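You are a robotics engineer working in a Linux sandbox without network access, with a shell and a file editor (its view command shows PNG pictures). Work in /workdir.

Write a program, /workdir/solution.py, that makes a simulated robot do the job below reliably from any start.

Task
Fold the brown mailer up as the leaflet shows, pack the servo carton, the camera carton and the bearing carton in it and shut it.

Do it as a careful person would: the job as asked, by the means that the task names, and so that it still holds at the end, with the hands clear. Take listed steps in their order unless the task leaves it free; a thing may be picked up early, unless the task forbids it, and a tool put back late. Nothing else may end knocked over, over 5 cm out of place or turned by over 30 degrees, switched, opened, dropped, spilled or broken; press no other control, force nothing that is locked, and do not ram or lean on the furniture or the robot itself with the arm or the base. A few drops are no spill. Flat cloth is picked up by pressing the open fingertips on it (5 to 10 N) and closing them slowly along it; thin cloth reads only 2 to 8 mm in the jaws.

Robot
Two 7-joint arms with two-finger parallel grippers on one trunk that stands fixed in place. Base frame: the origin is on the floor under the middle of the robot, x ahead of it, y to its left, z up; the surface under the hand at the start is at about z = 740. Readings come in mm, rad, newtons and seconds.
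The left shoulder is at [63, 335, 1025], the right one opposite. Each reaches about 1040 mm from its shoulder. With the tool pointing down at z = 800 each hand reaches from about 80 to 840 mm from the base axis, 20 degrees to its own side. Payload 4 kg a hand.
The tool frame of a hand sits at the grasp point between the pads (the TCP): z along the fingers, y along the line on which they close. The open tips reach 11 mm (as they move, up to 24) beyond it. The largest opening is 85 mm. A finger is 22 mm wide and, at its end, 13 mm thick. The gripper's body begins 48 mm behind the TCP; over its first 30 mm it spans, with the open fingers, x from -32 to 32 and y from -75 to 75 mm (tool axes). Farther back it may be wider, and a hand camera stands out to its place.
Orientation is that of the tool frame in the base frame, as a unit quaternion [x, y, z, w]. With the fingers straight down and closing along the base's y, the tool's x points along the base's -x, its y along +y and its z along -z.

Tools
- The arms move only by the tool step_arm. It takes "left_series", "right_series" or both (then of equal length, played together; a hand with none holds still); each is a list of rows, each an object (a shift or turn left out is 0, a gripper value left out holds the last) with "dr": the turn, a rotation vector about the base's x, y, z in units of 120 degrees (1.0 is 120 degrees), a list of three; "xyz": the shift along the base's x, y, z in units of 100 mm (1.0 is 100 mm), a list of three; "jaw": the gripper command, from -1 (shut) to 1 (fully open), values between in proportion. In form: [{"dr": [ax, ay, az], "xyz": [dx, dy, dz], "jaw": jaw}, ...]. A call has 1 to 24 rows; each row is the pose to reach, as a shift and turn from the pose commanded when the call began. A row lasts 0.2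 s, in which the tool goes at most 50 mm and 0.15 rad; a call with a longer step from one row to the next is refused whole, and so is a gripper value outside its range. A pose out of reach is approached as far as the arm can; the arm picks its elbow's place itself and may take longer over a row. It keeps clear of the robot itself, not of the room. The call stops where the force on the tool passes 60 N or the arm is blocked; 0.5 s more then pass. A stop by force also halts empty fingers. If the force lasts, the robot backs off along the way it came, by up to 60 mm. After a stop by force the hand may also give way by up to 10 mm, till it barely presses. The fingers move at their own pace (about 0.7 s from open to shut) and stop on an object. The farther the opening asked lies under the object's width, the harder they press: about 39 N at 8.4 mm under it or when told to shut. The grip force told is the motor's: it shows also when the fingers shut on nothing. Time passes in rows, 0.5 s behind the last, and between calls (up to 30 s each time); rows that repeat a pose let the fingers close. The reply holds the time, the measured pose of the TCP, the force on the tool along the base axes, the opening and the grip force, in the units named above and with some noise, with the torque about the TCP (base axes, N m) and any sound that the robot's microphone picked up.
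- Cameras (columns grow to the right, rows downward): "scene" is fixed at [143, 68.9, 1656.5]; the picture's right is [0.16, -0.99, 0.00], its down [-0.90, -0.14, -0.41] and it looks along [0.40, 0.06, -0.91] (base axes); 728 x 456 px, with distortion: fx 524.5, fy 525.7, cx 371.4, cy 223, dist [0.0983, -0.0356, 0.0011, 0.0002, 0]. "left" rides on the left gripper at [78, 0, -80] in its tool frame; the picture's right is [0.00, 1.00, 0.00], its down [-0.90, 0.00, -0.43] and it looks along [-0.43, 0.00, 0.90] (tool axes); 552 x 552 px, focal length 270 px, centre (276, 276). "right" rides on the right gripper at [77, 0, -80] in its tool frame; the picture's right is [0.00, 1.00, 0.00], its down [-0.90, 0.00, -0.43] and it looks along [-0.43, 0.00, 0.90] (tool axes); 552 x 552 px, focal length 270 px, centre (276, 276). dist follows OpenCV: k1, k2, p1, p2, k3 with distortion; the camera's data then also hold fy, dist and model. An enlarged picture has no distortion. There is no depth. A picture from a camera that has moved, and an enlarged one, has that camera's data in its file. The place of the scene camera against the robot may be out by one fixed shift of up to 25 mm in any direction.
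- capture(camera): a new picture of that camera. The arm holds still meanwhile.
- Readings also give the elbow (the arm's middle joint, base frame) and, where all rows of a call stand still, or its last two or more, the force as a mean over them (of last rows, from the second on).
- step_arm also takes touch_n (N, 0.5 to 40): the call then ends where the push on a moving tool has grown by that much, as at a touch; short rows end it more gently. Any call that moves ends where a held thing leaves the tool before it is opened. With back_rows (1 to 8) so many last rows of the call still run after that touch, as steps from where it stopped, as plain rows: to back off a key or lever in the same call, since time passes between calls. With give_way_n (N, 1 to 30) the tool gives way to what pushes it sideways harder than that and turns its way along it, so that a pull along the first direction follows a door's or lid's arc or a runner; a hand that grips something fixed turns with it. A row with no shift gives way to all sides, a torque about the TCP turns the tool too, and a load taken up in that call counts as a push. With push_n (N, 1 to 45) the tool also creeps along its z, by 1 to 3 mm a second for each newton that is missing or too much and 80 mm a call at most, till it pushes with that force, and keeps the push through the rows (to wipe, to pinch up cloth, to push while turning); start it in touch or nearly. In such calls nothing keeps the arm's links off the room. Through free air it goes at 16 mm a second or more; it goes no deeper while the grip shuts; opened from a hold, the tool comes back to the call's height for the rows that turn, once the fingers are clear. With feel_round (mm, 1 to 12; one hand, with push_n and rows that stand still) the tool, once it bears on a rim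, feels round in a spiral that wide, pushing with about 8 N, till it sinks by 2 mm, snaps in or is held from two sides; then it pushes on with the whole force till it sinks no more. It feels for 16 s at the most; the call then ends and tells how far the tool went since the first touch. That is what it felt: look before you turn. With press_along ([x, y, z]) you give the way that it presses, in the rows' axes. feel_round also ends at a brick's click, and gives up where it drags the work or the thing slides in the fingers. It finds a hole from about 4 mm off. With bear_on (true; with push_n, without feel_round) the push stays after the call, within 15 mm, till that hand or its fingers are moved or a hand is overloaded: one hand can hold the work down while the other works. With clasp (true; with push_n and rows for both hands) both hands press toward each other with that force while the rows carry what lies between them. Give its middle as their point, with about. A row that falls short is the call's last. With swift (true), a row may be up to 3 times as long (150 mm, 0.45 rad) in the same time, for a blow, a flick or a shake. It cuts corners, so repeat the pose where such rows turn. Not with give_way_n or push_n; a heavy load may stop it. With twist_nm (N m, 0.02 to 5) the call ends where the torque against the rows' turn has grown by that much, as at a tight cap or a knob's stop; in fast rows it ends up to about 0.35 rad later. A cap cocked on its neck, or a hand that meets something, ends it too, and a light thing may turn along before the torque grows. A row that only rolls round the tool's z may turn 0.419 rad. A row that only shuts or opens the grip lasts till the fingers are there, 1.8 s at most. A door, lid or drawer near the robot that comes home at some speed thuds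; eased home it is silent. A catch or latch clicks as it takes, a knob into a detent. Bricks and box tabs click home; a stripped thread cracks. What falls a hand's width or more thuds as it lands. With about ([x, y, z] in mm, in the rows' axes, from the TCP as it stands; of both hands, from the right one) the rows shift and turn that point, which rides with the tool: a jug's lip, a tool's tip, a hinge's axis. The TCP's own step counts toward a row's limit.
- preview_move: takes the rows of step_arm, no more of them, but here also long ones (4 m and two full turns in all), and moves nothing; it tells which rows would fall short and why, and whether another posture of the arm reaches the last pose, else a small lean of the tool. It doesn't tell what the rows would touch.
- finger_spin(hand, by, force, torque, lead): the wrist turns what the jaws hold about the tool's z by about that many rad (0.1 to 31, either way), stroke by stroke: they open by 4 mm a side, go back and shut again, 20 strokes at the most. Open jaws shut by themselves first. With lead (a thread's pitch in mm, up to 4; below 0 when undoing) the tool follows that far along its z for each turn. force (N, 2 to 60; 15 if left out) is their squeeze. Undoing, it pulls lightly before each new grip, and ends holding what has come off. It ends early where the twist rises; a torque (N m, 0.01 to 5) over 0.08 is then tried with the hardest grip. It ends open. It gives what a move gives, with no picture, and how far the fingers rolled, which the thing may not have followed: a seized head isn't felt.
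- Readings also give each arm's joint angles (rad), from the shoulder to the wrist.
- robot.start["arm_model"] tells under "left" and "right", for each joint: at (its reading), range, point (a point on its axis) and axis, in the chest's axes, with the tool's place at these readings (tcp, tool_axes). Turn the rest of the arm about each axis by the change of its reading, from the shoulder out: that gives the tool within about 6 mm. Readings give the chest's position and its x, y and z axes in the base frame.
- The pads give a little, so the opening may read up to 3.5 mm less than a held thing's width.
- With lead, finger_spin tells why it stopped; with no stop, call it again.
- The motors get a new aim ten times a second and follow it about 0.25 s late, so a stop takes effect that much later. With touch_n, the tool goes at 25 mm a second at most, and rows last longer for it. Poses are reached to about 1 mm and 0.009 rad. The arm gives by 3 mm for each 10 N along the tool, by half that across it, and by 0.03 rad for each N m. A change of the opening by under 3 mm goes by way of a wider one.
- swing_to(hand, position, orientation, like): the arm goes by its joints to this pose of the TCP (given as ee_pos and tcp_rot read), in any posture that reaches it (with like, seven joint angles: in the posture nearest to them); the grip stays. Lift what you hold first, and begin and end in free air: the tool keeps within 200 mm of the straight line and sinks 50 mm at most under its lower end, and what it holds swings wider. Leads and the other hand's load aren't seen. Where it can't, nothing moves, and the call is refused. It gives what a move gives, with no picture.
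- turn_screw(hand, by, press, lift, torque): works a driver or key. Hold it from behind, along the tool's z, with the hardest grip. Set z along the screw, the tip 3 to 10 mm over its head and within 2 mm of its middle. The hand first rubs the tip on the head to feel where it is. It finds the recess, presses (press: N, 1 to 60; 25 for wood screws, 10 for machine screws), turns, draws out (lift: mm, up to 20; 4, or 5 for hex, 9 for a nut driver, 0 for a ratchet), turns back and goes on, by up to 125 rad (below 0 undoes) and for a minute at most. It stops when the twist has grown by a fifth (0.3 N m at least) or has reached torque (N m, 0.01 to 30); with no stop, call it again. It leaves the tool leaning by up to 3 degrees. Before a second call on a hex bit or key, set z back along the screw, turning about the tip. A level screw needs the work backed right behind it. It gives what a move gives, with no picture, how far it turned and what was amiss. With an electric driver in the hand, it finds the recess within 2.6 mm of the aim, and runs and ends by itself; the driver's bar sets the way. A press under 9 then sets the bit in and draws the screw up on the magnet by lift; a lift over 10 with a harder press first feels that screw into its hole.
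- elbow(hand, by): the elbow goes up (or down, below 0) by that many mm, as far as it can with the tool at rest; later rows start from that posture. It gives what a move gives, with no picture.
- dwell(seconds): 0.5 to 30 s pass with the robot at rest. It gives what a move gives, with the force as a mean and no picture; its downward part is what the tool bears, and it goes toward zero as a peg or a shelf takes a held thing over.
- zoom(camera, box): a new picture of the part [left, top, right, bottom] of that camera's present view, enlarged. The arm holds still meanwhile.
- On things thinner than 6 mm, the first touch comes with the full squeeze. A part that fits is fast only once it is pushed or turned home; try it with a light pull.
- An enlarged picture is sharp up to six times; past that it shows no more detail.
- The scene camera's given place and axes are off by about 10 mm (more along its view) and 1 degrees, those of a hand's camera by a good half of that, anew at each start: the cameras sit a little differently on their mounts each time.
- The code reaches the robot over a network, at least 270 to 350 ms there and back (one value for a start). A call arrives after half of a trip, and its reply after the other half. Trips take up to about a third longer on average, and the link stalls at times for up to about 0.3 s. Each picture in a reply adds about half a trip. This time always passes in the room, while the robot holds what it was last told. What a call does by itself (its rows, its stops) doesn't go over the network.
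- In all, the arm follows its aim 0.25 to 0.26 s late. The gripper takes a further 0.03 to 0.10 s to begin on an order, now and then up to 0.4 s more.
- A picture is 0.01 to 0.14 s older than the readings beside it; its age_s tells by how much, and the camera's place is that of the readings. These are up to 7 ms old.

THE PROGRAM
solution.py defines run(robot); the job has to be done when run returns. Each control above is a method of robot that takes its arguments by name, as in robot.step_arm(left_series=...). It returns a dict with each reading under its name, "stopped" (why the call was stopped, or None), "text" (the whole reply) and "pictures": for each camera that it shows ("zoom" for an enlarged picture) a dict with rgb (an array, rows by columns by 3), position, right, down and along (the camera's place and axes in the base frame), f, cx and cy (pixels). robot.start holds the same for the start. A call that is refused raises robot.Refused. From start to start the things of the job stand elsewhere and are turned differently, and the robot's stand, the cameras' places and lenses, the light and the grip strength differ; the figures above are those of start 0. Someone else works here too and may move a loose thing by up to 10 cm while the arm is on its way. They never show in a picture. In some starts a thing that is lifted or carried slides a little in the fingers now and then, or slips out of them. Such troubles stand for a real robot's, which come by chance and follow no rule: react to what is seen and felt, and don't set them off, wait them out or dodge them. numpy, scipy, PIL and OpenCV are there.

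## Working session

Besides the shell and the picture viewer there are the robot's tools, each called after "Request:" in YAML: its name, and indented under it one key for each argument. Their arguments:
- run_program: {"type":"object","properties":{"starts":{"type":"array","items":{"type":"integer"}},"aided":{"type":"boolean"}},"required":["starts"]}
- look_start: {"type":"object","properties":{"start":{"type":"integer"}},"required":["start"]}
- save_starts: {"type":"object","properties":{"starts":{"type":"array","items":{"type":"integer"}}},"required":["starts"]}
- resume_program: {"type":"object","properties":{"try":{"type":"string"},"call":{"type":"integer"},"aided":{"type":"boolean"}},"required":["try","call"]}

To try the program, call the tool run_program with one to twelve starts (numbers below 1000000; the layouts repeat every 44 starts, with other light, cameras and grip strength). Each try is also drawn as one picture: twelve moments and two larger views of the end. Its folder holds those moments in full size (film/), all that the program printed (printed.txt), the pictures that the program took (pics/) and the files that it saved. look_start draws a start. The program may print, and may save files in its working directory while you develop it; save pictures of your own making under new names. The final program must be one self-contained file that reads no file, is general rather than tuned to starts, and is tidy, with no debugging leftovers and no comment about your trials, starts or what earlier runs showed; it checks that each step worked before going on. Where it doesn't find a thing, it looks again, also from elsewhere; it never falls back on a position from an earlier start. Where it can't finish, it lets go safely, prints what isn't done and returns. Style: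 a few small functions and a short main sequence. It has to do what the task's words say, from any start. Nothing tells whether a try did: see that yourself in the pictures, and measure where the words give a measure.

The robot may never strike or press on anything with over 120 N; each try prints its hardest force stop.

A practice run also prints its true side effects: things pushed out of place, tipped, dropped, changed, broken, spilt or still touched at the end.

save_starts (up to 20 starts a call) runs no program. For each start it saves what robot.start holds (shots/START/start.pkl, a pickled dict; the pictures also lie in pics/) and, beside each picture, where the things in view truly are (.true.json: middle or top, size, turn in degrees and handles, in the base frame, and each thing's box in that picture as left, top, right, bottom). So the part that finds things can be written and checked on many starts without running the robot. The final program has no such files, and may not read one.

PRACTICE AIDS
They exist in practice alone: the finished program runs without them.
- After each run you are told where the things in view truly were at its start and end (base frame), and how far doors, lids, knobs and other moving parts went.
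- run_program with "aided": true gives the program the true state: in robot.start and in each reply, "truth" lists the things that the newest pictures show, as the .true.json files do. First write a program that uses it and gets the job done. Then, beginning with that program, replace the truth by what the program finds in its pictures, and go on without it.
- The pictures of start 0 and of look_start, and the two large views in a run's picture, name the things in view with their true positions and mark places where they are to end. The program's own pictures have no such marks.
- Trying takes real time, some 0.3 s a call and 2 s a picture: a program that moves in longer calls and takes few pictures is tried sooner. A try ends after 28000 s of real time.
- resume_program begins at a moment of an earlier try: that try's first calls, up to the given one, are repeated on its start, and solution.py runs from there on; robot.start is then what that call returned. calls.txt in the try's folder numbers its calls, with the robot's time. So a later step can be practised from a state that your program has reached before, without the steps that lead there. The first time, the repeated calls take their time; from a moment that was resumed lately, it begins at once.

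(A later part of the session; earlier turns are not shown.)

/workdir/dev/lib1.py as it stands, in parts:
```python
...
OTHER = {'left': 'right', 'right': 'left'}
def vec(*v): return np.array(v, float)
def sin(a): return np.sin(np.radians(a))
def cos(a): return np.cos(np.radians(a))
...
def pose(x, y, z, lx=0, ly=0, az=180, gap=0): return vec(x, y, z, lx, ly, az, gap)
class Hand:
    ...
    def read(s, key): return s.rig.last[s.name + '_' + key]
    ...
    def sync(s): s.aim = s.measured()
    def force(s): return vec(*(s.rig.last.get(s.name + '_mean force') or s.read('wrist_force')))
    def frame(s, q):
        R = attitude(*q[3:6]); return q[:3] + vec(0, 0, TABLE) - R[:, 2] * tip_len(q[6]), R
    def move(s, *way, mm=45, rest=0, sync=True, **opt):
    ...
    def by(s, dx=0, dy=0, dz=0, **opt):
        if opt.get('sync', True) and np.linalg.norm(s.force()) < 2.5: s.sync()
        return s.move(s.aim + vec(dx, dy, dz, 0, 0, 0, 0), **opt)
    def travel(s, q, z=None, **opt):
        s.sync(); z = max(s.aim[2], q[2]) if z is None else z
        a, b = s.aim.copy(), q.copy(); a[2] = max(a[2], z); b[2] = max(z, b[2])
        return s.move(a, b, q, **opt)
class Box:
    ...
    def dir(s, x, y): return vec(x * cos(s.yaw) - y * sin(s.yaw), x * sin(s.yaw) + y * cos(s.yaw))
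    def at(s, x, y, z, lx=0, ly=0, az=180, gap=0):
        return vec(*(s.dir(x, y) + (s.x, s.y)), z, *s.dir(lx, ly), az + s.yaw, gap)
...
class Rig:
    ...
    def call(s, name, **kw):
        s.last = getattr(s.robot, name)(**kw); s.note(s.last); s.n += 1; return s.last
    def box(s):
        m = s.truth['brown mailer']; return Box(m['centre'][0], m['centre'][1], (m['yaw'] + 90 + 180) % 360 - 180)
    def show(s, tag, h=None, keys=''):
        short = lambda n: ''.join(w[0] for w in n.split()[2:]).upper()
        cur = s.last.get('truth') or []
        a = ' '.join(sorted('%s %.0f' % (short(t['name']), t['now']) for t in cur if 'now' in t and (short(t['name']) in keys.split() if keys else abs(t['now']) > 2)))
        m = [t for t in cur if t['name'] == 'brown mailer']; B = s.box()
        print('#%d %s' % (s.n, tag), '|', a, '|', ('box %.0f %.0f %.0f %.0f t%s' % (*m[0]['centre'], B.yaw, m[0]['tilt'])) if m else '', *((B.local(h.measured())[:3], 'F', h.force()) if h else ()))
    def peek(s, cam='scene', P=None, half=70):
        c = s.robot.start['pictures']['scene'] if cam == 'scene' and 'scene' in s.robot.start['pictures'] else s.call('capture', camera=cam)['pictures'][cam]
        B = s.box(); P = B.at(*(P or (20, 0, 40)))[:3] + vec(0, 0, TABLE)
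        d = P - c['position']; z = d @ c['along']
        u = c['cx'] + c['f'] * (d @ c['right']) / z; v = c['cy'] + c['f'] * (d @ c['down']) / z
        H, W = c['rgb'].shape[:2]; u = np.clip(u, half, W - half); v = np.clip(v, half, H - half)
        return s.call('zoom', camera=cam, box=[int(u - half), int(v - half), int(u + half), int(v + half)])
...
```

```bash
cd /workdir; cat dev/summ.py | head -30; python3 dev/summ.py | cut -c1-170
```

```text
import json,pickle,numpy as np
for s in range(44):
    T={}
    for c in ['scene','left','right']:
        for t in json.load(open(f'shots/{s}/pics/000_{c}.true.json'))['things']: T[t['name']]=t
    st=pickle.load(open(f'shots/{s}/start.pkl','rb'))
    m=T['brown mailer']
    print(s,m['centre'],m['size'],m['yaw'],'|',[ (T[n]['centre'],T[n]['size'],T[n]['yaw']) for n in ['servo carton','camera carton','bearing carton'] if n in T])
    print('     ',st['left_ee_pos'],st['right_ee_pos'],st['pictures']['scene']['position'],st['chest position'],[ (n,T[n]['centre']) for n in T if 'mailer' not in n and 'carton' not in n])
0 [421.0, 215.0, 741.0] [174.0, 102.0, 2.0] -74.0 | [([624.0, -18.0, 750.0], [56.0, 42.0, 21.0], 59.0), ([632.0, -144.0, 748.0], [46.0, 46.0, 16.0], -15.0), ([488.0, -90.
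      [506.6, 336.8, 994.4] [436.2, -145.2, 1067.0] [ 143.    68.9 1656.5] [0.1, -0.2, 1025.0] [('pin cap', [460.0, 518.0, 752.0]), ('gear cover', [588.0, 528.0, 756.0])]
1 [362.0, 41.0, 741.0] [174.0, 102.0, 2.0] -60.0 | [([616.0, -171.0, 750.0], [56.0, 42.0, 21.0], -77.0), ([364.0, -217.0, 748.0], [46.0, 46.0, 16.0], 135.0), ([640.0, -25
      [539.2, 68.0, 1072.3] [522.6, -346.7, 984.9] [ 195.6 -201.  1677.8] [-0.3, -0.0, 1024.8] [('blue plug', [529.0, -495.0, 745.0]), ('blue lead', [421.0, -465.0, 742.0
2 [415.0, 163.0, 741.0] [174.0, 102.0, 2.0] -108.0 | [([644.0, -120.0, 750.0], [56.0, 42.0, 21.0], 96.0), ([384.0, -97.0, 748.0], [46.0, 46.0, 16.0], 70.0), ([513.0, -91.
      [476.2, 262.4, 1077.1] [445.9, -112.1, 1047.5] [ 155.5  118.2 1660. ] [-0.1, 0.0, 1024.8] []
3 [441.0, 123.0, 741.0] [174.0, 102.0, 2.0] -100.0 | [([483.0, -199.0, 750.0], [56.0, 42.0, 21.0], -113.0), ([531.0, -108.0, 748.0], [46.0, 46.0, 16.0], 179.0), ([656.0, 
      [437.0, 143.0, 1045.5] [468.0, -276.5, 1029.4] [ 307.9 -121.1 1671.2] [-0.1, 0.0, 1024.9] [('blue plug', [529.0, -445.0, 745.0]), ('blue lead', [421.0, -415.0, 742.
4 [341.0, 227.0, 741.0] [174.0, 102.0, 2.0] -120.0 | [([385.0, -72.0, 750.0], [56.0, 42.0, 21.0], 44.0), ([481.0, -74.0, 748.0], [46.0, 46.0, 16.0], 68.0), ([609.0, -19.0
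      [565.6, 446.9, 978.3] [451.5, -86.8, 1079.0] [ 206.7   90.3 1702.4] [0.1, -0.0, 1025.1] [('gear cover', [488.0, 528.0, 756.0]), ('right claw finger', [482.0, 612.0,
5 [410.0, 283.0, 741.0] [174.0, 102.0, 2.0] -107.0 | [([442.0, -26.0, 750.0], [56.0, 42.0, 21.0], -147.0), ([710.0, -7.0, 748.0], [46.0, 46.0, 16.0], 25.0), ([563.0, 28.0
      [510.8, 363.4, 1055.1] [454.4, -69.6, 1067.2] [ 267.   -55.1 1676.2] [-0.1, 0.0, 1024.9] [('gear cover', [538.0, 578.0, 756.0])]
6 [476.0, 219.0, 741.0] [174.0, 102.0, 2.0] -91.0 | [([699.0, -88.0, 750.0], [56.0, 42.0, 21.0], 88.0), ([507.0, -50.0, 748.0], [46.0, 46.0, 16.0], -112.0), ([627.0, 29.0
      [480.1, 254.3, 1066.1] [437.9, -139.1, 1081.5] [ 443.  -122.  1640.5] [0.0, -0.1, 1024.9] []
7 [385.0, 180.0, 741.0] [174.0, 102.0, 2.0] -62.0 | [([485.0, -115.0, 750.0], [56.0, 42.0, 21.0], 28.0), ([582.0, -48.0, 748.0], [46.0, 46.0, 16.0], 101.0), ([587.0, 45.0
      [496.1, 321.3, 1004.1] [514.2, -175.6, 1021.7] [ 230.7  174.7 1677.6] [-0.2, 0.0, 1024.8] [('gear cover', [538.0, 478.0, 756.0]), ('pin cap', [410.0, 468.0, 752.0])
8 [328.0, 199.0, 741.0] [174.0, 102.0, 2.0] -113.0 | [([623.0, -79.0, 750.0], [56.0, 42.0, 21.0], 13.0), ([506.0, -87.0, 748.0], [46.0, 46.0, 16.0], -2.0), ([594.0, -4.0,
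      [525.7, 341.6, 1016.7] [450.3, -92.5, 1077.5] [1.1560e+02 3.0000e-01 1.6897e+03] [0.1, 0.0, 1024.6] [('gear cover', [488.0, 528.0, 756.0]), ('leaflet', [740.0, 181.
9 [345.0, 175.0, 741.0] [174.0, 102.0, 2.0] -127.0 | [([452.0, -59.0, 750.0], [56.0, 42.0, 21.0], -147.0), ([535.0, -111.0, 748.0], [46.0, 46.0, 16.0], 174.0), ([606.0, -
      [517.2, 354.6, 1002.6] [524.8, -139.3, 999.7] [  90.9  726.6 1367.2] [-0.0, -0.1, 1024.8] [('gear cover', [488.0, 478.0, 756.0]), ('leaflet', [744.0, 233.0, 873.0])
10 [310.0, 168.0, 741.0] [174.0, 102.0, 2.0] -88.0 | [([544.0, 12.0, 750.0], [56.0, 42.0, 21.0], 102.0), ([411.0, -66.0, 748.0], [46.0, 46.0, 16.0], -138.0), ([492.0, -67
      [472.5, 268.7, 1077.1] [446.9, -107.1, 1045.1] [  70.6  269.7 1682. ] [0.1, 0.2, 1024.8] [('blue plug', [478.0, -285.0, 745.0])]
11 [430.0, 94.0, 741.0] [174.0, 102.0, 2.0] 93.0 | [([550.0, -186.0, 750.0], [56.0, 42.0, 21.0], 18.0), ([359.0, -189.0, 748.0], [46.0, 46.0, 16.0], -173.0), ([459.0, -18
      [441.1, 129.7, 1042.8] [498.9, -335.4, 983.2] [ 186.6 -202.  1682.9] [0.1, -0.0, 1024.9] [('blue lead', [471.0, -415.0, 742.0]), ('blue plug', [578.0, -445.0, 745.0
12 [393.0, 94.0, 741.0] [174.0, 102.0, 2.0] -91.0 | [([287.0, -80.0, 750.0], [56.0, 42.0, 21.0], 57.0), ([632.0, -47.0, 748.0], [46.0, 46.0, 16.0], 150.0), ([492.0, -105.
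      [483.1, 248.7, 1001.0] [426.5, -171.6, 1067.8] [ 113.4  783.  1392.1] [-0.1, -0.1, 1024.7] [('leaflet', [757.0, 253.0, 873.0])]
13 [377.0, 102.0, 741.0] [174.0, 102.0, 2.0] -96.0 | [([315.0, -152.0, 750.0], [56.0, 42.0, 21.0], -42.0), ([420.0, -191.0, 748.0], [46.0, 46.0, 16.0], 140.0), ([536.0, -
      [519.2, 160.2, 1030.3] [481.3, -252.8, 1080.3] [ 1.2430e+02 -1.3000e+00  1.7003e+03] [0.0, 0.0, 1024.7] [('leaflet', [793.0, 161.0, 873.0])]
14 [423.0, 299.0, 741.0] [174.0, 102.0, 2.0] -109.0 | [([405.0, -16.0, 750.0], [56.0, 42.0, 21.0], -57.0), ([483.0, -92.0, 748.0], [46.0, 46.0, 16.0], 90.0), ([542.0, -15
      [514.9, 498.9, 1037.2] [375.9, -10.3, 1056.6] [ 313.7  173.8 1688.7] [0.1, -0.1, 1024.6] [('gear cover', [538.0, 578.0, 756.0]), ('pin cap', [345.0, 568.0, 752.0]),
15 [545.0, 145.0, 741.0] [174.0, 102.0, 2.0] -24.0 | [([550.0, -118.0, 750.0], [56.0, 42.0, 21.0], -84.0), ([618.0, -88.0, 748.0], [46.0, 46.0, 16.0], -5.0), ([673.0, -15
      [495.8, 222.5, 1008.2] [508.0, -192.7, 1007.2] [ 271.6  670.4 1387.3] [-0.2, 0.1, 1024.8] [('blue plug', [578.0, -335.0, 745.0]), ('blue lead', [471.0, -365.0, 742.
16 [404.0, 81.0, 741.0] [174.0, 102.0, 2.0] -103.0 | [([379.0, -197.0, 750.0], [56.0, 42.0, 21.0], -92.0), ([460.0, -168.0, 748.0], [46.0, 46.0, 16.0], 91.0), ([558.0, -2
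      [431.8, 157.7, 1070.2] [466.9, -278.4, 1060.8] [ 273.9 -110.7 1671.3] [0.0, -0.2, 1024.8] [('blue plug', [529.0, -435.0, 745.0]), ('blue lead', [421.0, -465.0, 742.
17 [463.0, 261.0, 741.0] [174.0, 102.0, 2.0] -83.0 | [([377.0, -72.0, 750.0], [56.0, 42.0, 21.0], 135.0), ([499.0, -35.0, 748.0], [46.0, 46.0, 16.0], 110.0), ([393.0, 57.
      [503.1, 472.0, 1081.4] [374.6, -34.6, 1046.8] [ 288.8  124.7 1713.5] [-0.1, -0.2, 1024.7] [('pin cap', [395.0, 518.0, 752.0]), ('gear cover', [588.0, 528.0, 756.0])
18 [473.0, 155.0, 741.0] [174.0, 102.0, 2.0] -91.0 | [([605.0, -86.0, 750.0], [56.0, 42.0, 21.0], 161.0), ([455.0, -183.0, 748.0], [46.0, 46.0, 16.0], -177.0), ([551.0, -
      [495.1, 224.1, 1006.3] [428.2, -167.8, 1076.0] [ 268.7  -17.1 1671.4] [-0.0, -0.0, 1024.9] [('pin cap', [460.0, 418.0, 752.0])]
19 [354.0, 90.0, 741.0] [174.0, 102.0, 2.0] -100.0 | [([397.0, -186.0, 750.0], [56.0, 42.0, 21.0], -77.0), ([445.0, -92.0, 748.0], [46.0, 46.0, 16.0], -118.0), ([601.0, -
      [443.1, 122.6, 1051.9] [426.7, -171.2, 1065.5] [ -17.6 -313.3 1532.4] [-0.1, 0.1, 1025.0] []
20 [353.0, 103.0, 741.0] [174.0, 102.0, 2.0] -56.0 | [([520.0, -96.0, 750.0], [56.0, 42.0, 21.0], -19.0), ([569.0, -3.0, 748.0], [46.0, 46.0, 16.0], 44.0), ([298.0, -78.0
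      [536.8, 324.1, 994.0] [567.3, -266.8, 973.2] [ 102.8 -196.1 1710.7] [0.0, -0.1, 1024.8] [('blue plug', [478.0, -395.0, 745.0]), ('leaflet', [735.0, 215.0, 873.0]), 
21 [456.0, 126.0, 741.0] [174.0, 102.0, 2.0] -92.0 | [([515.0, -161.0, 750.0], [56.0, 42.0, 21.0], 57.0), ([593.0, -195.0, 748.0], [46.0, 46.0, 16.0], -164.0), ([414.0, -
      [511.4, 183.8, 1032.1] [487.1, -241.1, 1015.5] [ 292.8  -65.8 1685.6] [-0.0, 0.1, 1024.9] [('blue plug', [578.0, -385.0, 745.0]), ('blue lead', [471.0, -415.0, 742.
22 [537.0, 191.0, 741.0] [174.0, 102.0, 2.0] -138.0 | [([454.0, -123.0, 750.0], [56.0, 42.0, 21.0], 54.0), ([741.0, -168.0, 748.0], [46.0, 46.0, 16.0], 144.0), ([658.0, -
      [478.0, 258.2, 1027.4] [432.6, -155.7, 1058.3] [ 240.3  -12.7 1699.4] [-0.3, 0.0, 1024.7] [('pin cap', [445.0, 418.0, 752.0])]
23 [438.0, 60.0, 741.0] [174.0, 102.0, 2.0] -85.0 | [([554.0, -95.0, 750.0], [56.0, 42.0, 21.0], 123.0), ([341.0, -119.0, 748.0], [46.0, 46.0, 16.0], 94.0), ([658.0, -139
      [420.0, 187.0, 1069.3] [567.9, -265.3, 971.6] [  54.9  981.6 1470.3] [0.0, -0.1, 1024.8] [('blue plug', [528.0, -445.0, 745.0]), ('blue lead', [421.0, -415.0, 742.0
24 [450.0, 177.0, 741.0] [174.0, 102.0, 2.0] -29.0 | [([425.0, -64.0, 750.0], [56.0, 42.0, 21.0], -123.0), ([518.0, -21.0, 748.0], [46.0, 46.0, 16.0], 20.0), ([596.0, -4.
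      [569.6, 359.6, 978.4] [530.7, -116.4, 989.4] [ 239.9  -48.5 1647. ] [0.0, -0.1, 1024.9] [('gear cover', [538.0, 478.0, 756.0]), ('pin cap', [410.0, 468.0, 752.0]), 
25 [302.0, 108.0, 741.0] [174.0, 102.0, 2.0] -85.0 | [([496.0, -80.0, 750.0], [56.0, 42.0, 21.0], -127.0), ([649.0, -53.0, 748.0], [46.0, 46.0, 16.0], -156.0), ([369.0, -
      [494.9, 224.4, 1065.1] [490.7, -233.6, 1012.4] [  11.1  246.1 2042.1] [-0.0, 0.1, 1024.8] [('blue plug', [479.0, -395.0, 745.0]), ('blue lead', [371.0, -365.0, 742.
26 [368.0, 125.0, 741.0] [174.0, 102.0, 2.0] -93.0 | [([448.0, -94.0, 750.0], [56.0, 42.0, 21.0], -163.0), ([378.0, -174.0, 748.0], [46.0, 46.0, 16.0], 153.0), ([570.0, -
      [482.9, 248.9, 1061.1] [507.5, -194.3, 1015.1] [ 200.4  -65.1 1674.7] [0.0, -0.0, 1024.7] [('blue plug', [478.0, -385.0, 745.0])]
27 [356.0, 193.0, 741.0] [174.0, 102.0, 2.0] -109.0 | [([527.0, -50.0, 750.0], [56.0, 42.0, 21.0], 89.0), ([595.0, -126.0, 748.0], [46.0, 46.0, 16.0], -103.0), ([688.0, -
      [481.7, 251.3, 1058.1] [440.4, -132.3, 1060.7] [ 192.6  745.8 1445. ] [-0.1, -0.0, 1024.7] []
28 [341.0, 150.0, 741.0] [174.0, 102.0, 2.0] -82.0 | [([405.0, -146.0, 750.0], [56.0, 42.0, 21.0], -21.0), ([543.0, -81.0, 748.0], [46.0, 46.0, 16.0], -109.0), ([596.0, -
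      [496.4, 220.8, 994.6] [506.6, -196.5, 1054.3] [ 261.3  -28.5 1708.1] [-0.1, 0.2, 1024.8] [('gear cover', [488.0, 428.0, 756.0]), ('leaflet', [766.0, 135.0, 873.0])]
29 [532.0, 154.0, 741.0] [174.0, 102.0, 2.0] -168.0 | [([631.0, -133.0, 750.0], [56.0, 42.0, 21.0], -45.0), ([621.0, -231.0, 748.0], [46.0, 46.0, 16.0], 53.0), ([714.0, -
      [490.0, 234.7, 979.4] [510.3, -187.7, 975.6] [ 335.7   36.5 1710.1] [-0.0, -0.1, 1024.8] [('pin cap', [445.0, 418.0, 752.0])]
30 [389.0, 200.0, 741.0] [174.0, 102.0, 2.0] -102.0 | [([575.0, 24.0, 750.0], [56.0, 42.0, 21.0], 80.0), ([517.0, -84.0, 748.0], [46.0, 46.0, 16.0], -168.0), ([394.0, -68
      [544.8, 310.3, 999.3] [440.5, -131.8, 1060.0] [ 311.9   10.4 1668.6] [-0.2, -0.1, 1024.6] [('leaflet', [791.0, 182.0, 873.0]), ('gear cover', [538.0, 528.0, 756.0])
31 [417.0, 10.0, 741.0] [174.0, 102.0, 2.0] -106.0 | [([465.0, -177.0, 750.0], [56.0, 42.0, 21.0], -66.0), ([726.0, -155.0, 748.0], [46.0, 46.0, 16.0], -38.0), ([595.0, -
      [516.2, 169.0, 1040.4] [470.4, -364.6, 1014.7] [ 289.8  -28.3 1758.6] [0.0, 0.1, 1024.6] [('blue lead', [471.0, -415.0, 742.0]), ('blue plug', [579.0, -445.0, 745.0
32 [447.0, 180.0, 741.0] [174.0, 102.0, 2.0] -90.0 | [([475.0, -77.0, 750.0], [56.0, 42.0, 21.0], -174.0), ([509.0, -145.0, 748.0], [46.0, 46.0, 16.0], -85.0), ([554.0, -
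      [543.7, 348.1, 975.4] [518.7, -162.5, 976.3] [ 294.8  -68.7 1690.2] [-0.0, -0.0, 1024.7] [('blue plug', [529.0, -345.0, 745.0]), ('gear cover', [538.0, 528.0, 756.0
33 [380.0, 164.0, 741.0] [174.0, 102.0, 2.0] -53.0 | [([588.0, 31.0, 750.0], [56.0, 42.0, 21.0], 139.0), ([274.0, -95.0, 748.0], [46.0, 46.0, 16.0], -125.0), ([418.0, -82
      [502.3, 282.1, 1015.5] [516.9, -167.8, 999.7] [  82.2   10.2 1668.9] [0.0, -0.0, 1024.9] [('blue plug', [478.0, -345.0, 745.0]), ('leaflet', [762.0, 244.0, 873.0])]
34 [436.0, 99.0, 741.0] [174.0, 102.0, 2.0] -116.0 | [([475.0, -104.0, 750.0], [56.0, 42.0, 21.0], -82.0), ([385.0, -193.0, 748.0], [46.0, 46.0, 16.0], 73.0), ([516.0, -2
      [496.1, 222.2, 1002.9] [487.8, -239.6, 1042.2] [ 211.7  719.4 1102.8] [-0.2, 0.2, 1024.9] [('gear cover', [538.0, 428.0, 756.0]), ('pin cap', [410.0, 418.0, 752.0])
35 [512.0, 99.0, 741.0] [174.0, 102.0, 2.0] -45.0 | [([505.0, -205.0, 750.0], [56.0, 42.0, 21.0], -123.0), ([615.0, -122.0, 748.0], [46.0, 46.0, 16.0], -143.0), ([510.0, 
      [498.7, 215.7, 1058.3] [469.5, -274.4, 1006.5] [ 161.9 -140.2 1977.1] [-0.2, 0.0, 1024.8] [('blue lead', [471.0, -465.0, 742.0]), ('blue plug', [579.0, -435.0, 745.
36 [418.0, 80.0, 741.0] [174.0, 102.0, 2.0] -80.0 | [([605.0, -169.0, 750.0], [56.0, 42.0, 21.0], -171.0), ([412.0, -178.0, 748.0], [46.0, 46.0, 16.0], -88.0), ([588.0, -
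      [495.5, 223.3, 1054.8] [495.9, -223.0, 985.3] [ 316.6 -100.7 1681.2] [-0.0, -0.2, 1024.8] [('blue plug', [579.0, -385.0, 745.0]), ('blue lead', [471.0, -415.0, 742.
37 [304.0, 188.0, 741.0] [174.0, 102.0, 2.0] -106.0 | [([375.0, -76.0, 750.0], [56.0, 42.0, 21.0], -46.0), ([503.0, -65.0, 748.0], [46.0, 46.0, 16.0], 155.0), ([659.0, -4
      [483.3, 248.4, 1037.0] [528.3, -127.6, 992.8] [-135.8 -375.6 1306. ] [0.0, 0.1, 1024.7] [('blue plug', [478.0, -345.0, 745.0])]
38 [447.0, 71.0, 741.0] [174.0, 102.0, 2.0] -74.0 | [([470.0, -198.0, 750.0], [56.0, 42.0, 21.0], -14.0), ([765.0, -127.0, 748.0], [46.0, 46.0, 16.0], 114.0), ([591.0, -8
      [505.2, 200.2, 1014.7] [477.3, -260.2, 1033.4] [ 338.2 -114.4 1692.2] [0.1, -0.0, 1024.6] [('blue lead', [471.0, -415.0, 742.0]), ('blue plug', [579.0, -385.0, 745.
39 [408.0, 141.0, 741.0] [174.0, 102.0, 2.0] -153.0 | [([351.0, -115.0, 750.0], [56.0, 42.0, 21.0], 115.0), ([620.0, -114.0, 748.0], [46.0, 46.0, 16.0], 79.0), ([502.0, -
      [499.9, 213.2, 1049.4] [503.5, -204.2, 1019.7] [ 1.0030e+02 -1.0000e-01  1.6292e+03] [-0.0, -0.1, 1024.9] [('blue plug', [529.0, -395.0, 745.0]), ('blue lead', [421
40 [414.0, 84.0, 741.0] [174.0, 102.0, 2.0] -71.0 | [([384.0, -111.0, 750.0], [56.0, 42.0, 21.0], -22.0), ([666.0, -98.0, 748.0], [46.0, 46.0, 16.0], -101.0), ([603.0, -1
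      [518.4, 163.1, 1023.8] [537.5, -323.2, 1005.7] [ 138.5  -83.9 1658.7] [-0.1, -0.0, 1024.8] [('blue plug', [579.0, -445.0, 745.0]), ('blue lead', [471.0, -415.0, 742
41 [518.0, 130.0, 741.0] [174.0, 102.0, 2.0] -77.0 | [([605.0, -131.0, 750.0], [56.0, 42.0, 21.0], 56.0), ([410.0, -104.0, 748.0], [46.0, 46.0, 16.0], 172.0), ([728.0, -1
      [479.4, 255.6, 1002.5] [422.2, -182.3, 1080.5] [ 423.    42.3 1659.3] [0.2, -0.0, 1024.7] [('pin cap', [445.0, 418.0, 752.0])]
42 [404.0, 188.0, 741.0] [174.0, 102.0, 2.0] -149.0 | [([348.0, -33.0, 750.0], [56.0, 42.0, 21.0], -175.0), ([495.0, -200.0, 748.0], [46.0, 46.0, 16.0], 40.0), ([624.0, -
      [454.0, 299.1, 1024.9] [509.7, -188.9, 975.7] [ 205.4   -8.1 1712.3] [0.0, 0.1, 1024.9] [('blue plug', [529.0, -395.0, 745.0]), ('blue lead', [421.0, -365.0, 742.0]
43 [438.0, 196.0, 741.0] [174.0, 102.0, 2.0] -77.0 | [([563.0, -21.0, 750.0], [56.0, 42.0, 21.0], -115.0), ([697.0, 122.0, 748.0], [46.0, 46.0, 16.0], -16.0), ([671.0, 11
      [486.9, 395.2, 989.3] [534.9, -95.8, 981.2] [ 204.7   52.3 1663.8] [-0.1, -0.1, 1025.0] [('blue plug', [628.0, -235.0, 745.0]), ('blue lead', [521.0, -265.0, 742.0]
```

```bash
cd /workdir; python3 - <<'EOF'
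s=open('dev/lib1.py').read()
a=s.index('DOWN = ')
open('dev/base.py','w').write(s[:a])
EOF
cat > dev/steps.py <<'EOF'
DOWN = [0, 0, -1]
def shift(x=0, y=0, z=0): return vec(x, y, z, 0, 0, 0, 0)
def anchor(h):
    p, R = h.frame(h.aim)
    try: h.rig.call('swing_to', hand=h.name, position=list(p), orientation=list(Rot.from_matrix(R).as_quat()), like=list(h.read('joint angles')))
    except h.rig.robot.Refused: print('no anchor')
def press(h, q, force=28, z=90):
    """fingertips down on the card"""
    lean = np.hypot(*q[3:5]); q = q.copy(); q[2] = 2 + 11 * sin(lean) + 8
    h.travel(q, z)
    h.by(dz=-8, mm=4)
    h.move(h.aim, rest=6, sync=False, push_n=force, press_along=DOWN, bear_on=True)
def let_go(h, z=90):
    h.move(h.aim + shift(z=25), sync=False); h.sync()
    q = h.aim.copy(); q[2] = z
    if h.move(q): h.move(q)
    anchor(h)
def stand_by(h, z=150):
    h.travel(pose(330, 150 + h.side * 270, z, az=180), z)
def lift_edge(g, h, B, out, hinge, length, along, az, top=60, force=12):
    """out: unit (x, y) from the hinge to the free edge"""
    out = vec(*out); side = vec(-out[1], out[0]) * along; d = B.dir(*out)
    q0 = B.at(*(out * (hinge + length + 11) + side), 0, 0, 0, az)
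    def arc(a, f): return q0 + shift(*(-d * (length * (1 - cos(a)) + f * cos(a))), (length - .3 * f) * sin(a) - .7)
    h.travel(arc(0, -7) + shift(z=6), 90)
    h.move(arc(0, -7), mm=2, rest=2)
    push = 7
    for _ in range(3):
        h.move(arc(0, push), mm=4, rest=3, sync=False); f = h.force()[:2] @ d; g.show('pre %.0f' % push, h)
        if f > force - 2: break
        push += min(force - f, 7) / 1.2
    h.move(*[arc(a, push) for a in np.arange(3, top + 1, 3)], sync=False); g.show('lift', h)
    h.move(arc(top, -5), arc(top - 30, -25), sync=False); h.sync()
def sweep_way(B, out, hinge, length, along, az, lean, overlap, angles):
    out = vec(*out); side = vec(-out[1], out[0]) * along; way = []
    for a in angles:
        r = length - overlap
        u = r * cos(a) + sin(a) + overlap * max(cos(a + lean), 0) / cos(lean); z = 1 + r * sin(a) - cos(a)
        way.append(B.at(*(out * (hinge + u + 11 * cos(lean)) + side), z - 11 * sin(lean), *(out * lean), az))
    return way
def fold_front(g, h, B, y, top=158):
    K='FW LFE RFE'
    W=lambda *a: sweep_way(B,(-1,0),51,61,-y,180,0,15,a)
    h.travel(W(22)[0]+shift(*B.dir(-8,0)),60)
    h.move(*W(*range(24,143,6)),rest=2); g.show('138',h,K)
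    for a in (146,152,top):
        h.move(*W(a),rest=2,sync=False); g.show(a,h,K)
    h.move(*W(140,125,110,95,80,70),sync=False); h.by(dz=60); g.show('rel',h,K)
def carry(g, h, B, T, y, az):
    h.travel(B.at(-53,y,42,0,0,az,45),100)
    h.move(B.at(-53,y,42,0,0,az,0),rest=3); g.show('pinch',h,'FW')
    h.move(B.at(-53,y,50,0,0,az,0),T.at(-53,y,50,0,0,az,0),T.at(-53,y,42,0,0,az,0),mm=20,sync=False); g.show('carried',h,'FW')
    h.move(T.at(-53,y,42,0,0,az,30),rest=2); h.by(dz=50)
def raise_back(g, h, B, y=-20):
    K='L BW TF LBE RBE FW'
    h.travel(B.at(238, y, 11, 0, 0, 90, 60), 100)
    h.move(B.at(211.4, y, 28, 0, 0, 90, 60), mm=5)
    h.move(B.at(211.4, y, 28, 0, 0, 90, 0), rest=3, sync=False); g.show('pinch', h, K)
    def P(a, gap=0):
        lean = -np.clip((a - 85) / 2.2, 0, 26); r = 160.2 + np.interp(a, [0, 10, 45], [0, 2, 0])
        return B.at(51 + r * cos(a) + 27 * sin(lean), y, 1 + r * sin(a) + 27 * cos(lean), lean, 0, 90, gap)
    h.move(*[P(a) for a in [3,6,9,12,16,*range(20,143,7)]], sync=False); g.show('arc', h, K)
    h.move(*[P(a) for a in range(132,84,-7)], sync=False)
    h.move(P(86, 60), rest=2); h.by(dz=45); g.show('rel', h, K)
def fold_back(g, h, B, y, top=158):
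    K='L BW LBE RBE FW'
    def W(*a): return [sweep_way(B,(1,0),51,61,y,0,np.interp(b,[70,115],[30,0]),15,[b])[0] for b in a]
    q=W(65)[0]+shift(*B.dir(25,0))
    h.travel(q+shift(*B.dir(100,0),100),260); h.move(q); g.show('behind',h,K)
    h.move(*W(*range(65,143,6)),rest=2); g.show('137',h,K)
    for a in (146,152,top):
        h.move(*W(a),rest=2,sync=False); g.show(a,h,K)
    h.move(*W(140,125,110,95,80,70),q,sync=False); g.show('rel',h,K)
    h.move(q+shift(*B.dir(60,0),60))
def fold_ear(g, h, B, sx, wall=82, top=155, rho=30):
    sy = h.side; K = 'FW BW L ' + ('L' if sy > 0 else 'R') + ('BE' if sx > 0 else 'FE')
    def P(a, back=0):
        inward = vec(-sx * sin(wall), 0, cos(wall))
        c = vec(sx * (51 + 22 * cos(wall)), sy * 84.6, 1 + 22 * sin(wall)) + rho * (cos(a) * vec(0, sy, 0) + sin(a) * inward)
        c += (1 + back) * (sin(a) * vec(0, sy, 0) - cos(a) * inward)
        c += vec(sx * 11 * np.clip(3 * cos(a), -1, 1), sy * 8, 0)
        return B.at(c[0], c[1], 17, 0, sy * 45, 180)
    q = P(0, 18); far = q + shift(*B.dir(0, sy * 50), 30)
    h.travel(far, 110); h.move(q)
    a0 = 0
    for a in (90, top):
        h.move(*[P(b) for b in np.linspace(a0, a, int((a - a0) / 8) + 2)], rest=2, sync=False); g.show('ear %d' % a, h, K); a0 = a
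    h.move(*[P(b) for b in np.linspace(top, 90, 5)], P(90, 35), sync=False); g.show('rel', h, K)
    h.by(*B.dir(0, sy * 40), 50)
def angle(g, name): return g.truth['brown mailer ' + name]['now']
def walls(g):
    L,R=g.left,g.right; B=g.box()
    R.move(pose(350,-150,250))
    press(L,B.at(30,20,0,0,0,0,70)); B=g.box()
    lift_edge(g,R,B,(-1,0),51,61,30,180); g.show('holder',L)
    if angle(g,'front wall')<15: return
    let_go(L,40)
    press(L,B.at(0,180,0,0,0,90,65),z=40); g.show('hold',L)
    fold_front(g,R,g.box(),-45)
    let_go(L); stand_by(L)
    carry(g,R,g.box(),Box(415,150,0),-35,-90)
    B=g.box()
    press(R,B.at(5,-10,0,0,0,180,70)); g.show('hold',R)
    B=g.box(); L.travel(B.at(260,130,100))
    lift_edge(g,L,B,(1,0),211.4,54.6,10,180); g.show('holder',R)
    if 0.05<angle(g,'tuck flap')<15: return
    L.by(dz=60); L.move(B.at(200,200,100))
    let_go(R)
    press(R,B.at(0,-180,0,0,-15,-90,65)); g.show('hold',R)
    raise_back(g,L,g.box())
    fold_back(g,L,g.box(),20)
    L.travel(B.at(120,250,120,0,20),120)
    let_go(R)
    return True
def ears(g, h):
    o=getattr(g,OTHER[h.name]); B=g.box()
    press(o,B.at(-10,-38*h.side,0,0,0,180,60),z=100); g.show('hold',o)
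    fold_ear(g,h,g.box(),1)
    fold_ear(g,h,g.box(),-1)
EOF
cat > dev/e7.py <<'EOF'
def run(robot):
    g=Rig(robot)
    if not walls(g): return
    ears(g,g.left)
    g.peek('left')
EOF
cat > dev/mk <<'EOF'
#!/bin/bash
cd /workdir; cat dev/base.py dev/steps.py dev/$1.py > solution.py; python3 -m py_compile solution.py; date
EOF
chmod +x dev/mk; dev/mk e7
```

```text
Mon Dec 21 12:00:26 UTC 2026
```

Request:
run_program:
  starts: [21]
  aided: true

```text
start 21: the program ran to its end; ended at 239 s after 93 calls; force stops 0; side effects: spares mailer is still touched; picture: runs/030_start21/film.png
truly, at the start (base frame, mm): brown mailer middle [456.0, 126.0, 741.0], turned -92.0 degrees; servo carton middle [515.0, -161.0, 750.0], turned 57.0 degrees; brown mailer inside top [460.0, 126.0, 742.0], turned -92.0 degrees; camera carton middle [593.0, -195.0, 748.0], turned -164.0 degrees; bearing carton middle [414.0, -190.0, 748.0], turned 55.0 degrees; brown mailer left back ear middle [539.0, 230.0, 741.0], turned to 0.0 degrees (shut 90.0, open 0.0); brown mailer back wall middle [538.0, 124.0, 741.0], turned to -0.0 degrees (shut 90.0, open 0.0); brown mailer left outer wall middle [459.0, 244.0, 741.0], turned to -0.0 degrees (shut 90.0, open 0.0); brown mailer left wall top middle [460.0, 277.0, 741.0], turned to -0.0 degrees (shut 90.0, open 0.0); brown mailer left lid wing middle [621.0, 221.0, 741.0], turned to 0.0 degrees (shut 90.0, open 0.0); brown mailer lid middle [618.0, 122.0, 741.0], turned to -0.0 degrees (shut 90.0, open 0.0); blue plug middle [578.0, -385.0, 745.0], turned -90.0 degrees; brown mailer left inner wall middle [461.0, 309.0, 741.0], turned to -0.0 degrees (shut 90.0, open 0.0); brown mailer left front ear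 middle [379.0, 235.0, 741.0], turned to -0.0 degrees (shut 90.0, open 0.0); blue lead middle [471.0, -415.0, 742.0]; brown mailer front wall middle [375.0, 128.0, 741.0], turned to 0.0 degrees (shut 90.0, open 0.0)
truly, at the end (base frame, mm): brown mailer middle [412.0, 150.0, 741.0], turned -89.0 degrees; servo carton middle [515.0, -161.0, 750.0], turned 57.0 degrees; brown mailer inside top [416.0, 150.0, 742.0], turned -89.0 degrees; camera carton middle [593.0, -195.0, 748.0], turned -164.0 degrees; bearing carton middle [414.0, -190.0, 748.0], turned 55.0 degrees; brown mailer front wall middle [353.0, 149.0, 770.0], turned to 76.3 degrees (shut 90.0, open 0.0); brown mailer right outer wall middle [413.0, 33.0, 741.0], turned to 0.1 degrees (shut 90.0, open 0.0); brown mailer left inner wall middle [409.0, 333.0, 742.0], turned to 0.7 degrees (shut 90.0, open 0.0); brown mailer right front ear middle [353.0, 43.0, 769.0], turned to -5.4 degrees (shut 90.0, open 0.0); brown mailer left wall top middle [409.0, 301.0, 742.0], turned to -0.6 degrees (shut 90.0, open 0.0); brown mailer back wall middle [490.0, 152.0, 754.0], turned to 24.9 degrees (shut 90.0, open 0.0); brown mailer left front ear middle [374.0, 238.0, 774.0], turned to 79.4 degrees (shut 90.0, open 0.0); brown mailer left outer wall middle [410.0, 268.0, 741.0], turned to 0.4 degrees (shut 90.0, open 0.0); brown mailer right back ear middle [490.0, 45.0, 753.0], turned to 0.0 degrees (shut 90.0, open 0.0); brown mailer right wall top middle [414.0, 0.0, 741.0], turned to -0.6 degrees (shut 90.0, open 0.0); pin cap middle [460.0, 418.0, 752.0], turned 90.0 degrees
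truly, parts that move: brown mailer left back ear turns from 90 (shut) to 0 (open) degrees: 0 at the start, -1.6 to 0.1 on the way, -1.5 at the end; brown mailer back wall turns from 90 (shut) to 0 (open) degrees: -0 at the start, -0.1 to 135.7 on the way, 24.9 at the end; brown mailer left outer wall turns from 90 (shut) to 0 (open) degrees: -0 at the start, -0.1 to 0.4 on the way, 0.4 at the end; brown mailer left wall top turns from 90 (shut) to 0 (open) degrees: -0 at the start, -0.9 to -0 on the way, -0.6 at the end; brown mailer left lid wing turns from 90 (shut) to 0 (open) degrees: 0 at the start, 0 to 0 on the way, 0 at the end; brown mailer lid turns from 90 (shut) to 0 (open) degrees: -0 at the start, -1.5 to 60 on the way, 17.3 at the end; brown mailer left inner wall turns from 90 (shut) to 0 (open) degrees: -0 at the start, -0 to 0.9 on the way, 0.7 at the end; brown mailer left front ear turns from 90 (shut) to 0 (open) degrees: -0 at the start, -17.9 to 149.5 on the way, 79.4 at the end
5 741 0 t0 [-27.  -45.   27.7] F [-4.5 -1.6  8.7]
#22 158 | FW 148 LFE -18 RFE -18 | box 464 125 741 0 t0 [-25.4 -45.1  25.4] F [-5.9 -3.4 12.2]
#24 rel | FW 83 LFE -5 RFE -5 | box 464 125 741 0 t0 [-87.7 -43.4 104.1] F [-1.  -0.4 -0.3]
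#32 pinch | FW 90 | box 462 124 741 0 t0 [-51.2 -34.2  41.4] F [-0.  -0.   0.3]
#33 carried | FW 90 | box 413 149 741 0 t0 [-51.4 -34.6  41.3] F [-0.2  0.1  1.1]
#39 hold | FW 83 LFE -5 RFE -5 | box 413 149 741 0 t0 [ 6.1 -8.6  1.2] F [-3.7 -5.4 22.6]
#43 pre 7 | FW 83 LFE -5 RFE -5 | box 413 149 741 0 t0 [276.3  12.8   3.4] F [12.1 -0.7 -0. ]
#44 lift | FW 83 LFE -5 RFE -5 TF 62 | box 412 149 741 1 t0 [249.4   7.8  47. ] F [3.5 1.  2.2]
#45 holder | FW 83 LFE -5 RFE -5 TF 29 | box 412 149 741 0 t0 [ 6.6 -7.8  1.5] F [-4.5 -4.1 28.3]
#54 hold | FW 83 RFE -5 | box 412 150 741 0 t0 [   1.3 -180.2    4.1] F [-3.4 -2.8 23.4]
#58 pinch | BW -0 L 0 LBE 0 RBE 0 TF 90 | box 412 150 741 1 t0 [211.5 -23.1  29.2] F [ 2.7 -0.5  1.8]
#59 arc | BW 136 FW 83 L 7 RBE 0 TF -28 | box 413 150 742 0 t0 [-81.9 -21.2 131.2] F [-1.2 -3.5  0.6]
#62 rel | BW 64 FW 83 L 1 RBE 0 TF 0 | box 414 150 741 0 t0 [ 60.1 -19.6 232.1] F [-0.3 -0.7 -0.6]
SHORT left [619.9 170.  136.8  30.    0.    0.    0. ] [-44.3 -11.2 124.3  -9.7   0.6  27.7   0. ]
#64 behind | BW 23 L -2 LBE -1 RBE 0 | box 410 150 741 1 t0 [111.2  18.8  37.1] F [0.2 0.  0.2]
#65 137 | BW 62 FW 83 L 4 LBE -1 RBE 0 | box 410 150 741 1 t0 [36.1 17.9 36.9] F [3.5 0.9 7. ]
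#66 146 | BW 58 FW 83 L 12 LBE -1 RBE 0 | box 410 150 741 1 t0 [36.  17.3 35. ] F [ 5.9  0.8 14. ]
#67 152 | BW 34 FW 83 L 51 LBE -1 RBE 0 | box 410 150 741 1 t0 [27.9 18.5 25.4] F [ 2.3 -0.5  5.9]
#68 158 | BW 28 FW 83 L 60 LBE -1 RBE 0 | box 410 150 741 1 t0 [25.2 18.5 20.8] F [ 1.5 -0.1  3.3]
#69 rel | BW 10 L 20 LBE -1 RBE 0 | box 410 150 741 1 t0 [109.   17.5  36.2] F [-0.1 -0.6  0.6]
#79 hold | BW 25 FW 83 LFE -5 RFE -5 | box 411 150 741 1 t0 [-10.6 -36.8   1.5] F [-4.2 -5.7 23.5]
#82 ear 90 | BW 25 FW 83 LBE -2 | box 411 150 741 1 t0 [25.6 94.3 17.4] F [-0.5 -0.  -0.3]
#83 ear 155 | BW 25 FW 83 LBE -2 | box 411 150 741 1 t0 [29.7 66.4 17.1] F [ 0.5 -0.   0. ]
#84 rel | BW 25 FW 83 LBE -2 | box 411 150 741 1 t0 [ 25.  129.3  17.1] F [-0.3  0.2 -0.8]
#88 ear 90 | BW 25 FW 88 LFE 86 | box 411 150 741 1 t0 [-24.4  93.7  16.7] F [0.1 0.6 0. ]
#89 ear 155 | BW 25 FW 77 LFE 150 | box 411 150 741 1 t0 [-29.2  66.4  16.4] F [0.5 0.3 0.8]
#90 rel | BW 25 FW 76 LFE 80 | box 411 150 741 1 t0 [-25.1 128.7  17.1] F [-0.2  0.1  0.2]
```

```bash
cd /workdir; python3 - <<'EOF'
s=open('dev/steps.py').read()
a=s.index('def fold_back'); b=s.index('def fold_ear')
s=s[:a]+s[b:]
s=s.replace("    fold_back(g,L,g.box(),20)\n    L.travel(B.at(120,250,120,0,20),120)","    L.travel(B.at(0,260,200,0,20),240)")
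s=s.replace('''    h.move(*[P(a) for a in [3,6,9,12,16,*range(20,143,7)]], sync=False); g.show('arc', h, K)
''','''    h.move(*[P(a) for a in [3,6,9,12,16,*range(20,143,7)]], rest=2, sync=False); g.show('arc', h, K)
    for _ in range(2): h.move(*[P(a) for a in (132,120,108,120,132,140,146)], rest=3, sync=False); g.show('arc', h, K)
''')
s=s.replace("def fold_front(g, h, B, y, top=158)","def fold_front(g, h, B, y, top=152)").replace("for a in (146,152,top):\n        h.move(*W(a),rest=2,sync=False); g.show(a,h,K)\n    h.move(*W(140,125,110,95,80,70),sync=False); h.by","for a in (top,top):\n        h.move(*W(130,115,130,142,a),rest=3,sync=False); g.show(a,h,K)\n    h.move(*W(140,125,110,95,80,70),sync=False); h.by")
a=s.index('def ears(')
s=s[:a]+'''def hold_base(g, o):
    press(o,g.box().at(-3,55*o.side,0,0,0,90*o.side,12),z=100); g.show('hold',o)
def ears(g, h):
    fold_ear(g,h,g.box(),1)
    fold_ear(g,h,g.box(),-1)
def side_keys(h): return ' '.join(['FW BW']+[h.name[0].upper()+k for k in ('OW','WT','IW','FE','BE')])
def raise_side(g, h):
    s=h.side; K=side_keys(h)
    lift_edge(g,h,g.box(),(0,s),150.5,61.5,24*s,90*s); g.show('lifted',h,K)
    B=g.box()
    def P(a,gap=0):
        m=(a+90)/2
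        return B.at(-10,s*(87.2+60.6*cos(a)+5.4*cos(m)),1+60.6*sin(a)+5.4*sin(m)+28,0,0,180,gap)
    h.travel(B.at(-10,s*181,11,0,0,180,70),60)
    h.move(P(0,70),mm=5); h.move(P(0),rest=3,sync=False); g.show('pinch',h,K)
    h.move(*[P(a) for a in range(5,91,5)],rest=2,sync=False); g.show('up',h,K)
    h.move(P(75),P(60),P(60,50),rest=2,sync=False); h.by(dz=55); g.show('rel',h,K)
def roll_side(g, h):
    s=h.side; K=side_keys(h); B=g.box()
    def fork(u,z,lean,gap):
        return B.at(-8,s*(87.2+u+gap/2*cos(lean)),z-gap/2*sin(lean),0,s*lean,180,gap)
    def push(a): return fork(101*cos(a)+10,1+101*sin(a)-8,40,0)
    def roll(a):
        lean=np.interp(a,[60,90,135,170],[40,30,15,0]); back=np.interp(a,[40,60],[11.3,0])
        u=-5.4*sin(a/2)-35*sin(a)+cos(a)+back*cos(lean); z=61.6+5.4*cos(a/2)+35*cos(a)+sin(a)-back*sin(lean)
        return fork(u,z,lean,np.interp(a,[20,80],[0,1])*(1.5-u)/cos(lean) if a>20 else 0)
    h.travel(fork(135,50,40,0),150)
    h.move(*[push(a) for a in range(35,91,5)],rest=1); g.show('push',h,K)
    a0=0
    for a in (45,90,135,165,180):
        h.move(*[roll(b) for b in np.linspace(a0,a,7)[1:]],rest=2,sync=False); g.show('roll %d'%a,h,K); a0=a
    q=roll(180); q[6]=0
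    h.move(q,rest=4,sync=False); g.show('squeeze',h,K); print(g.last['text'][-300:])
    q[6]=25; h.move(q,rest=2,sync=False); h.by(dz=70); g.show('rel',h,K)
'''
open('dev/steps.py','w').write(s)
EOF
cat > dev/e7.py <<'EOF'
def run(robot):
    g=Rig(robot); L,R=g.left,g.right
    if not walls(g): return
    hold_base(g,R); ears(g,L); let_go(R,100); stand_by(R)
    hold_base(g,L); ears(g,R)
    raise_side(g,R); g.peek()
    roll_side(g,R)
    g.peek('right')
EOF
dev/mk e7
```

```text
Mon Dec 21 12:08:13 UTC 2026
```

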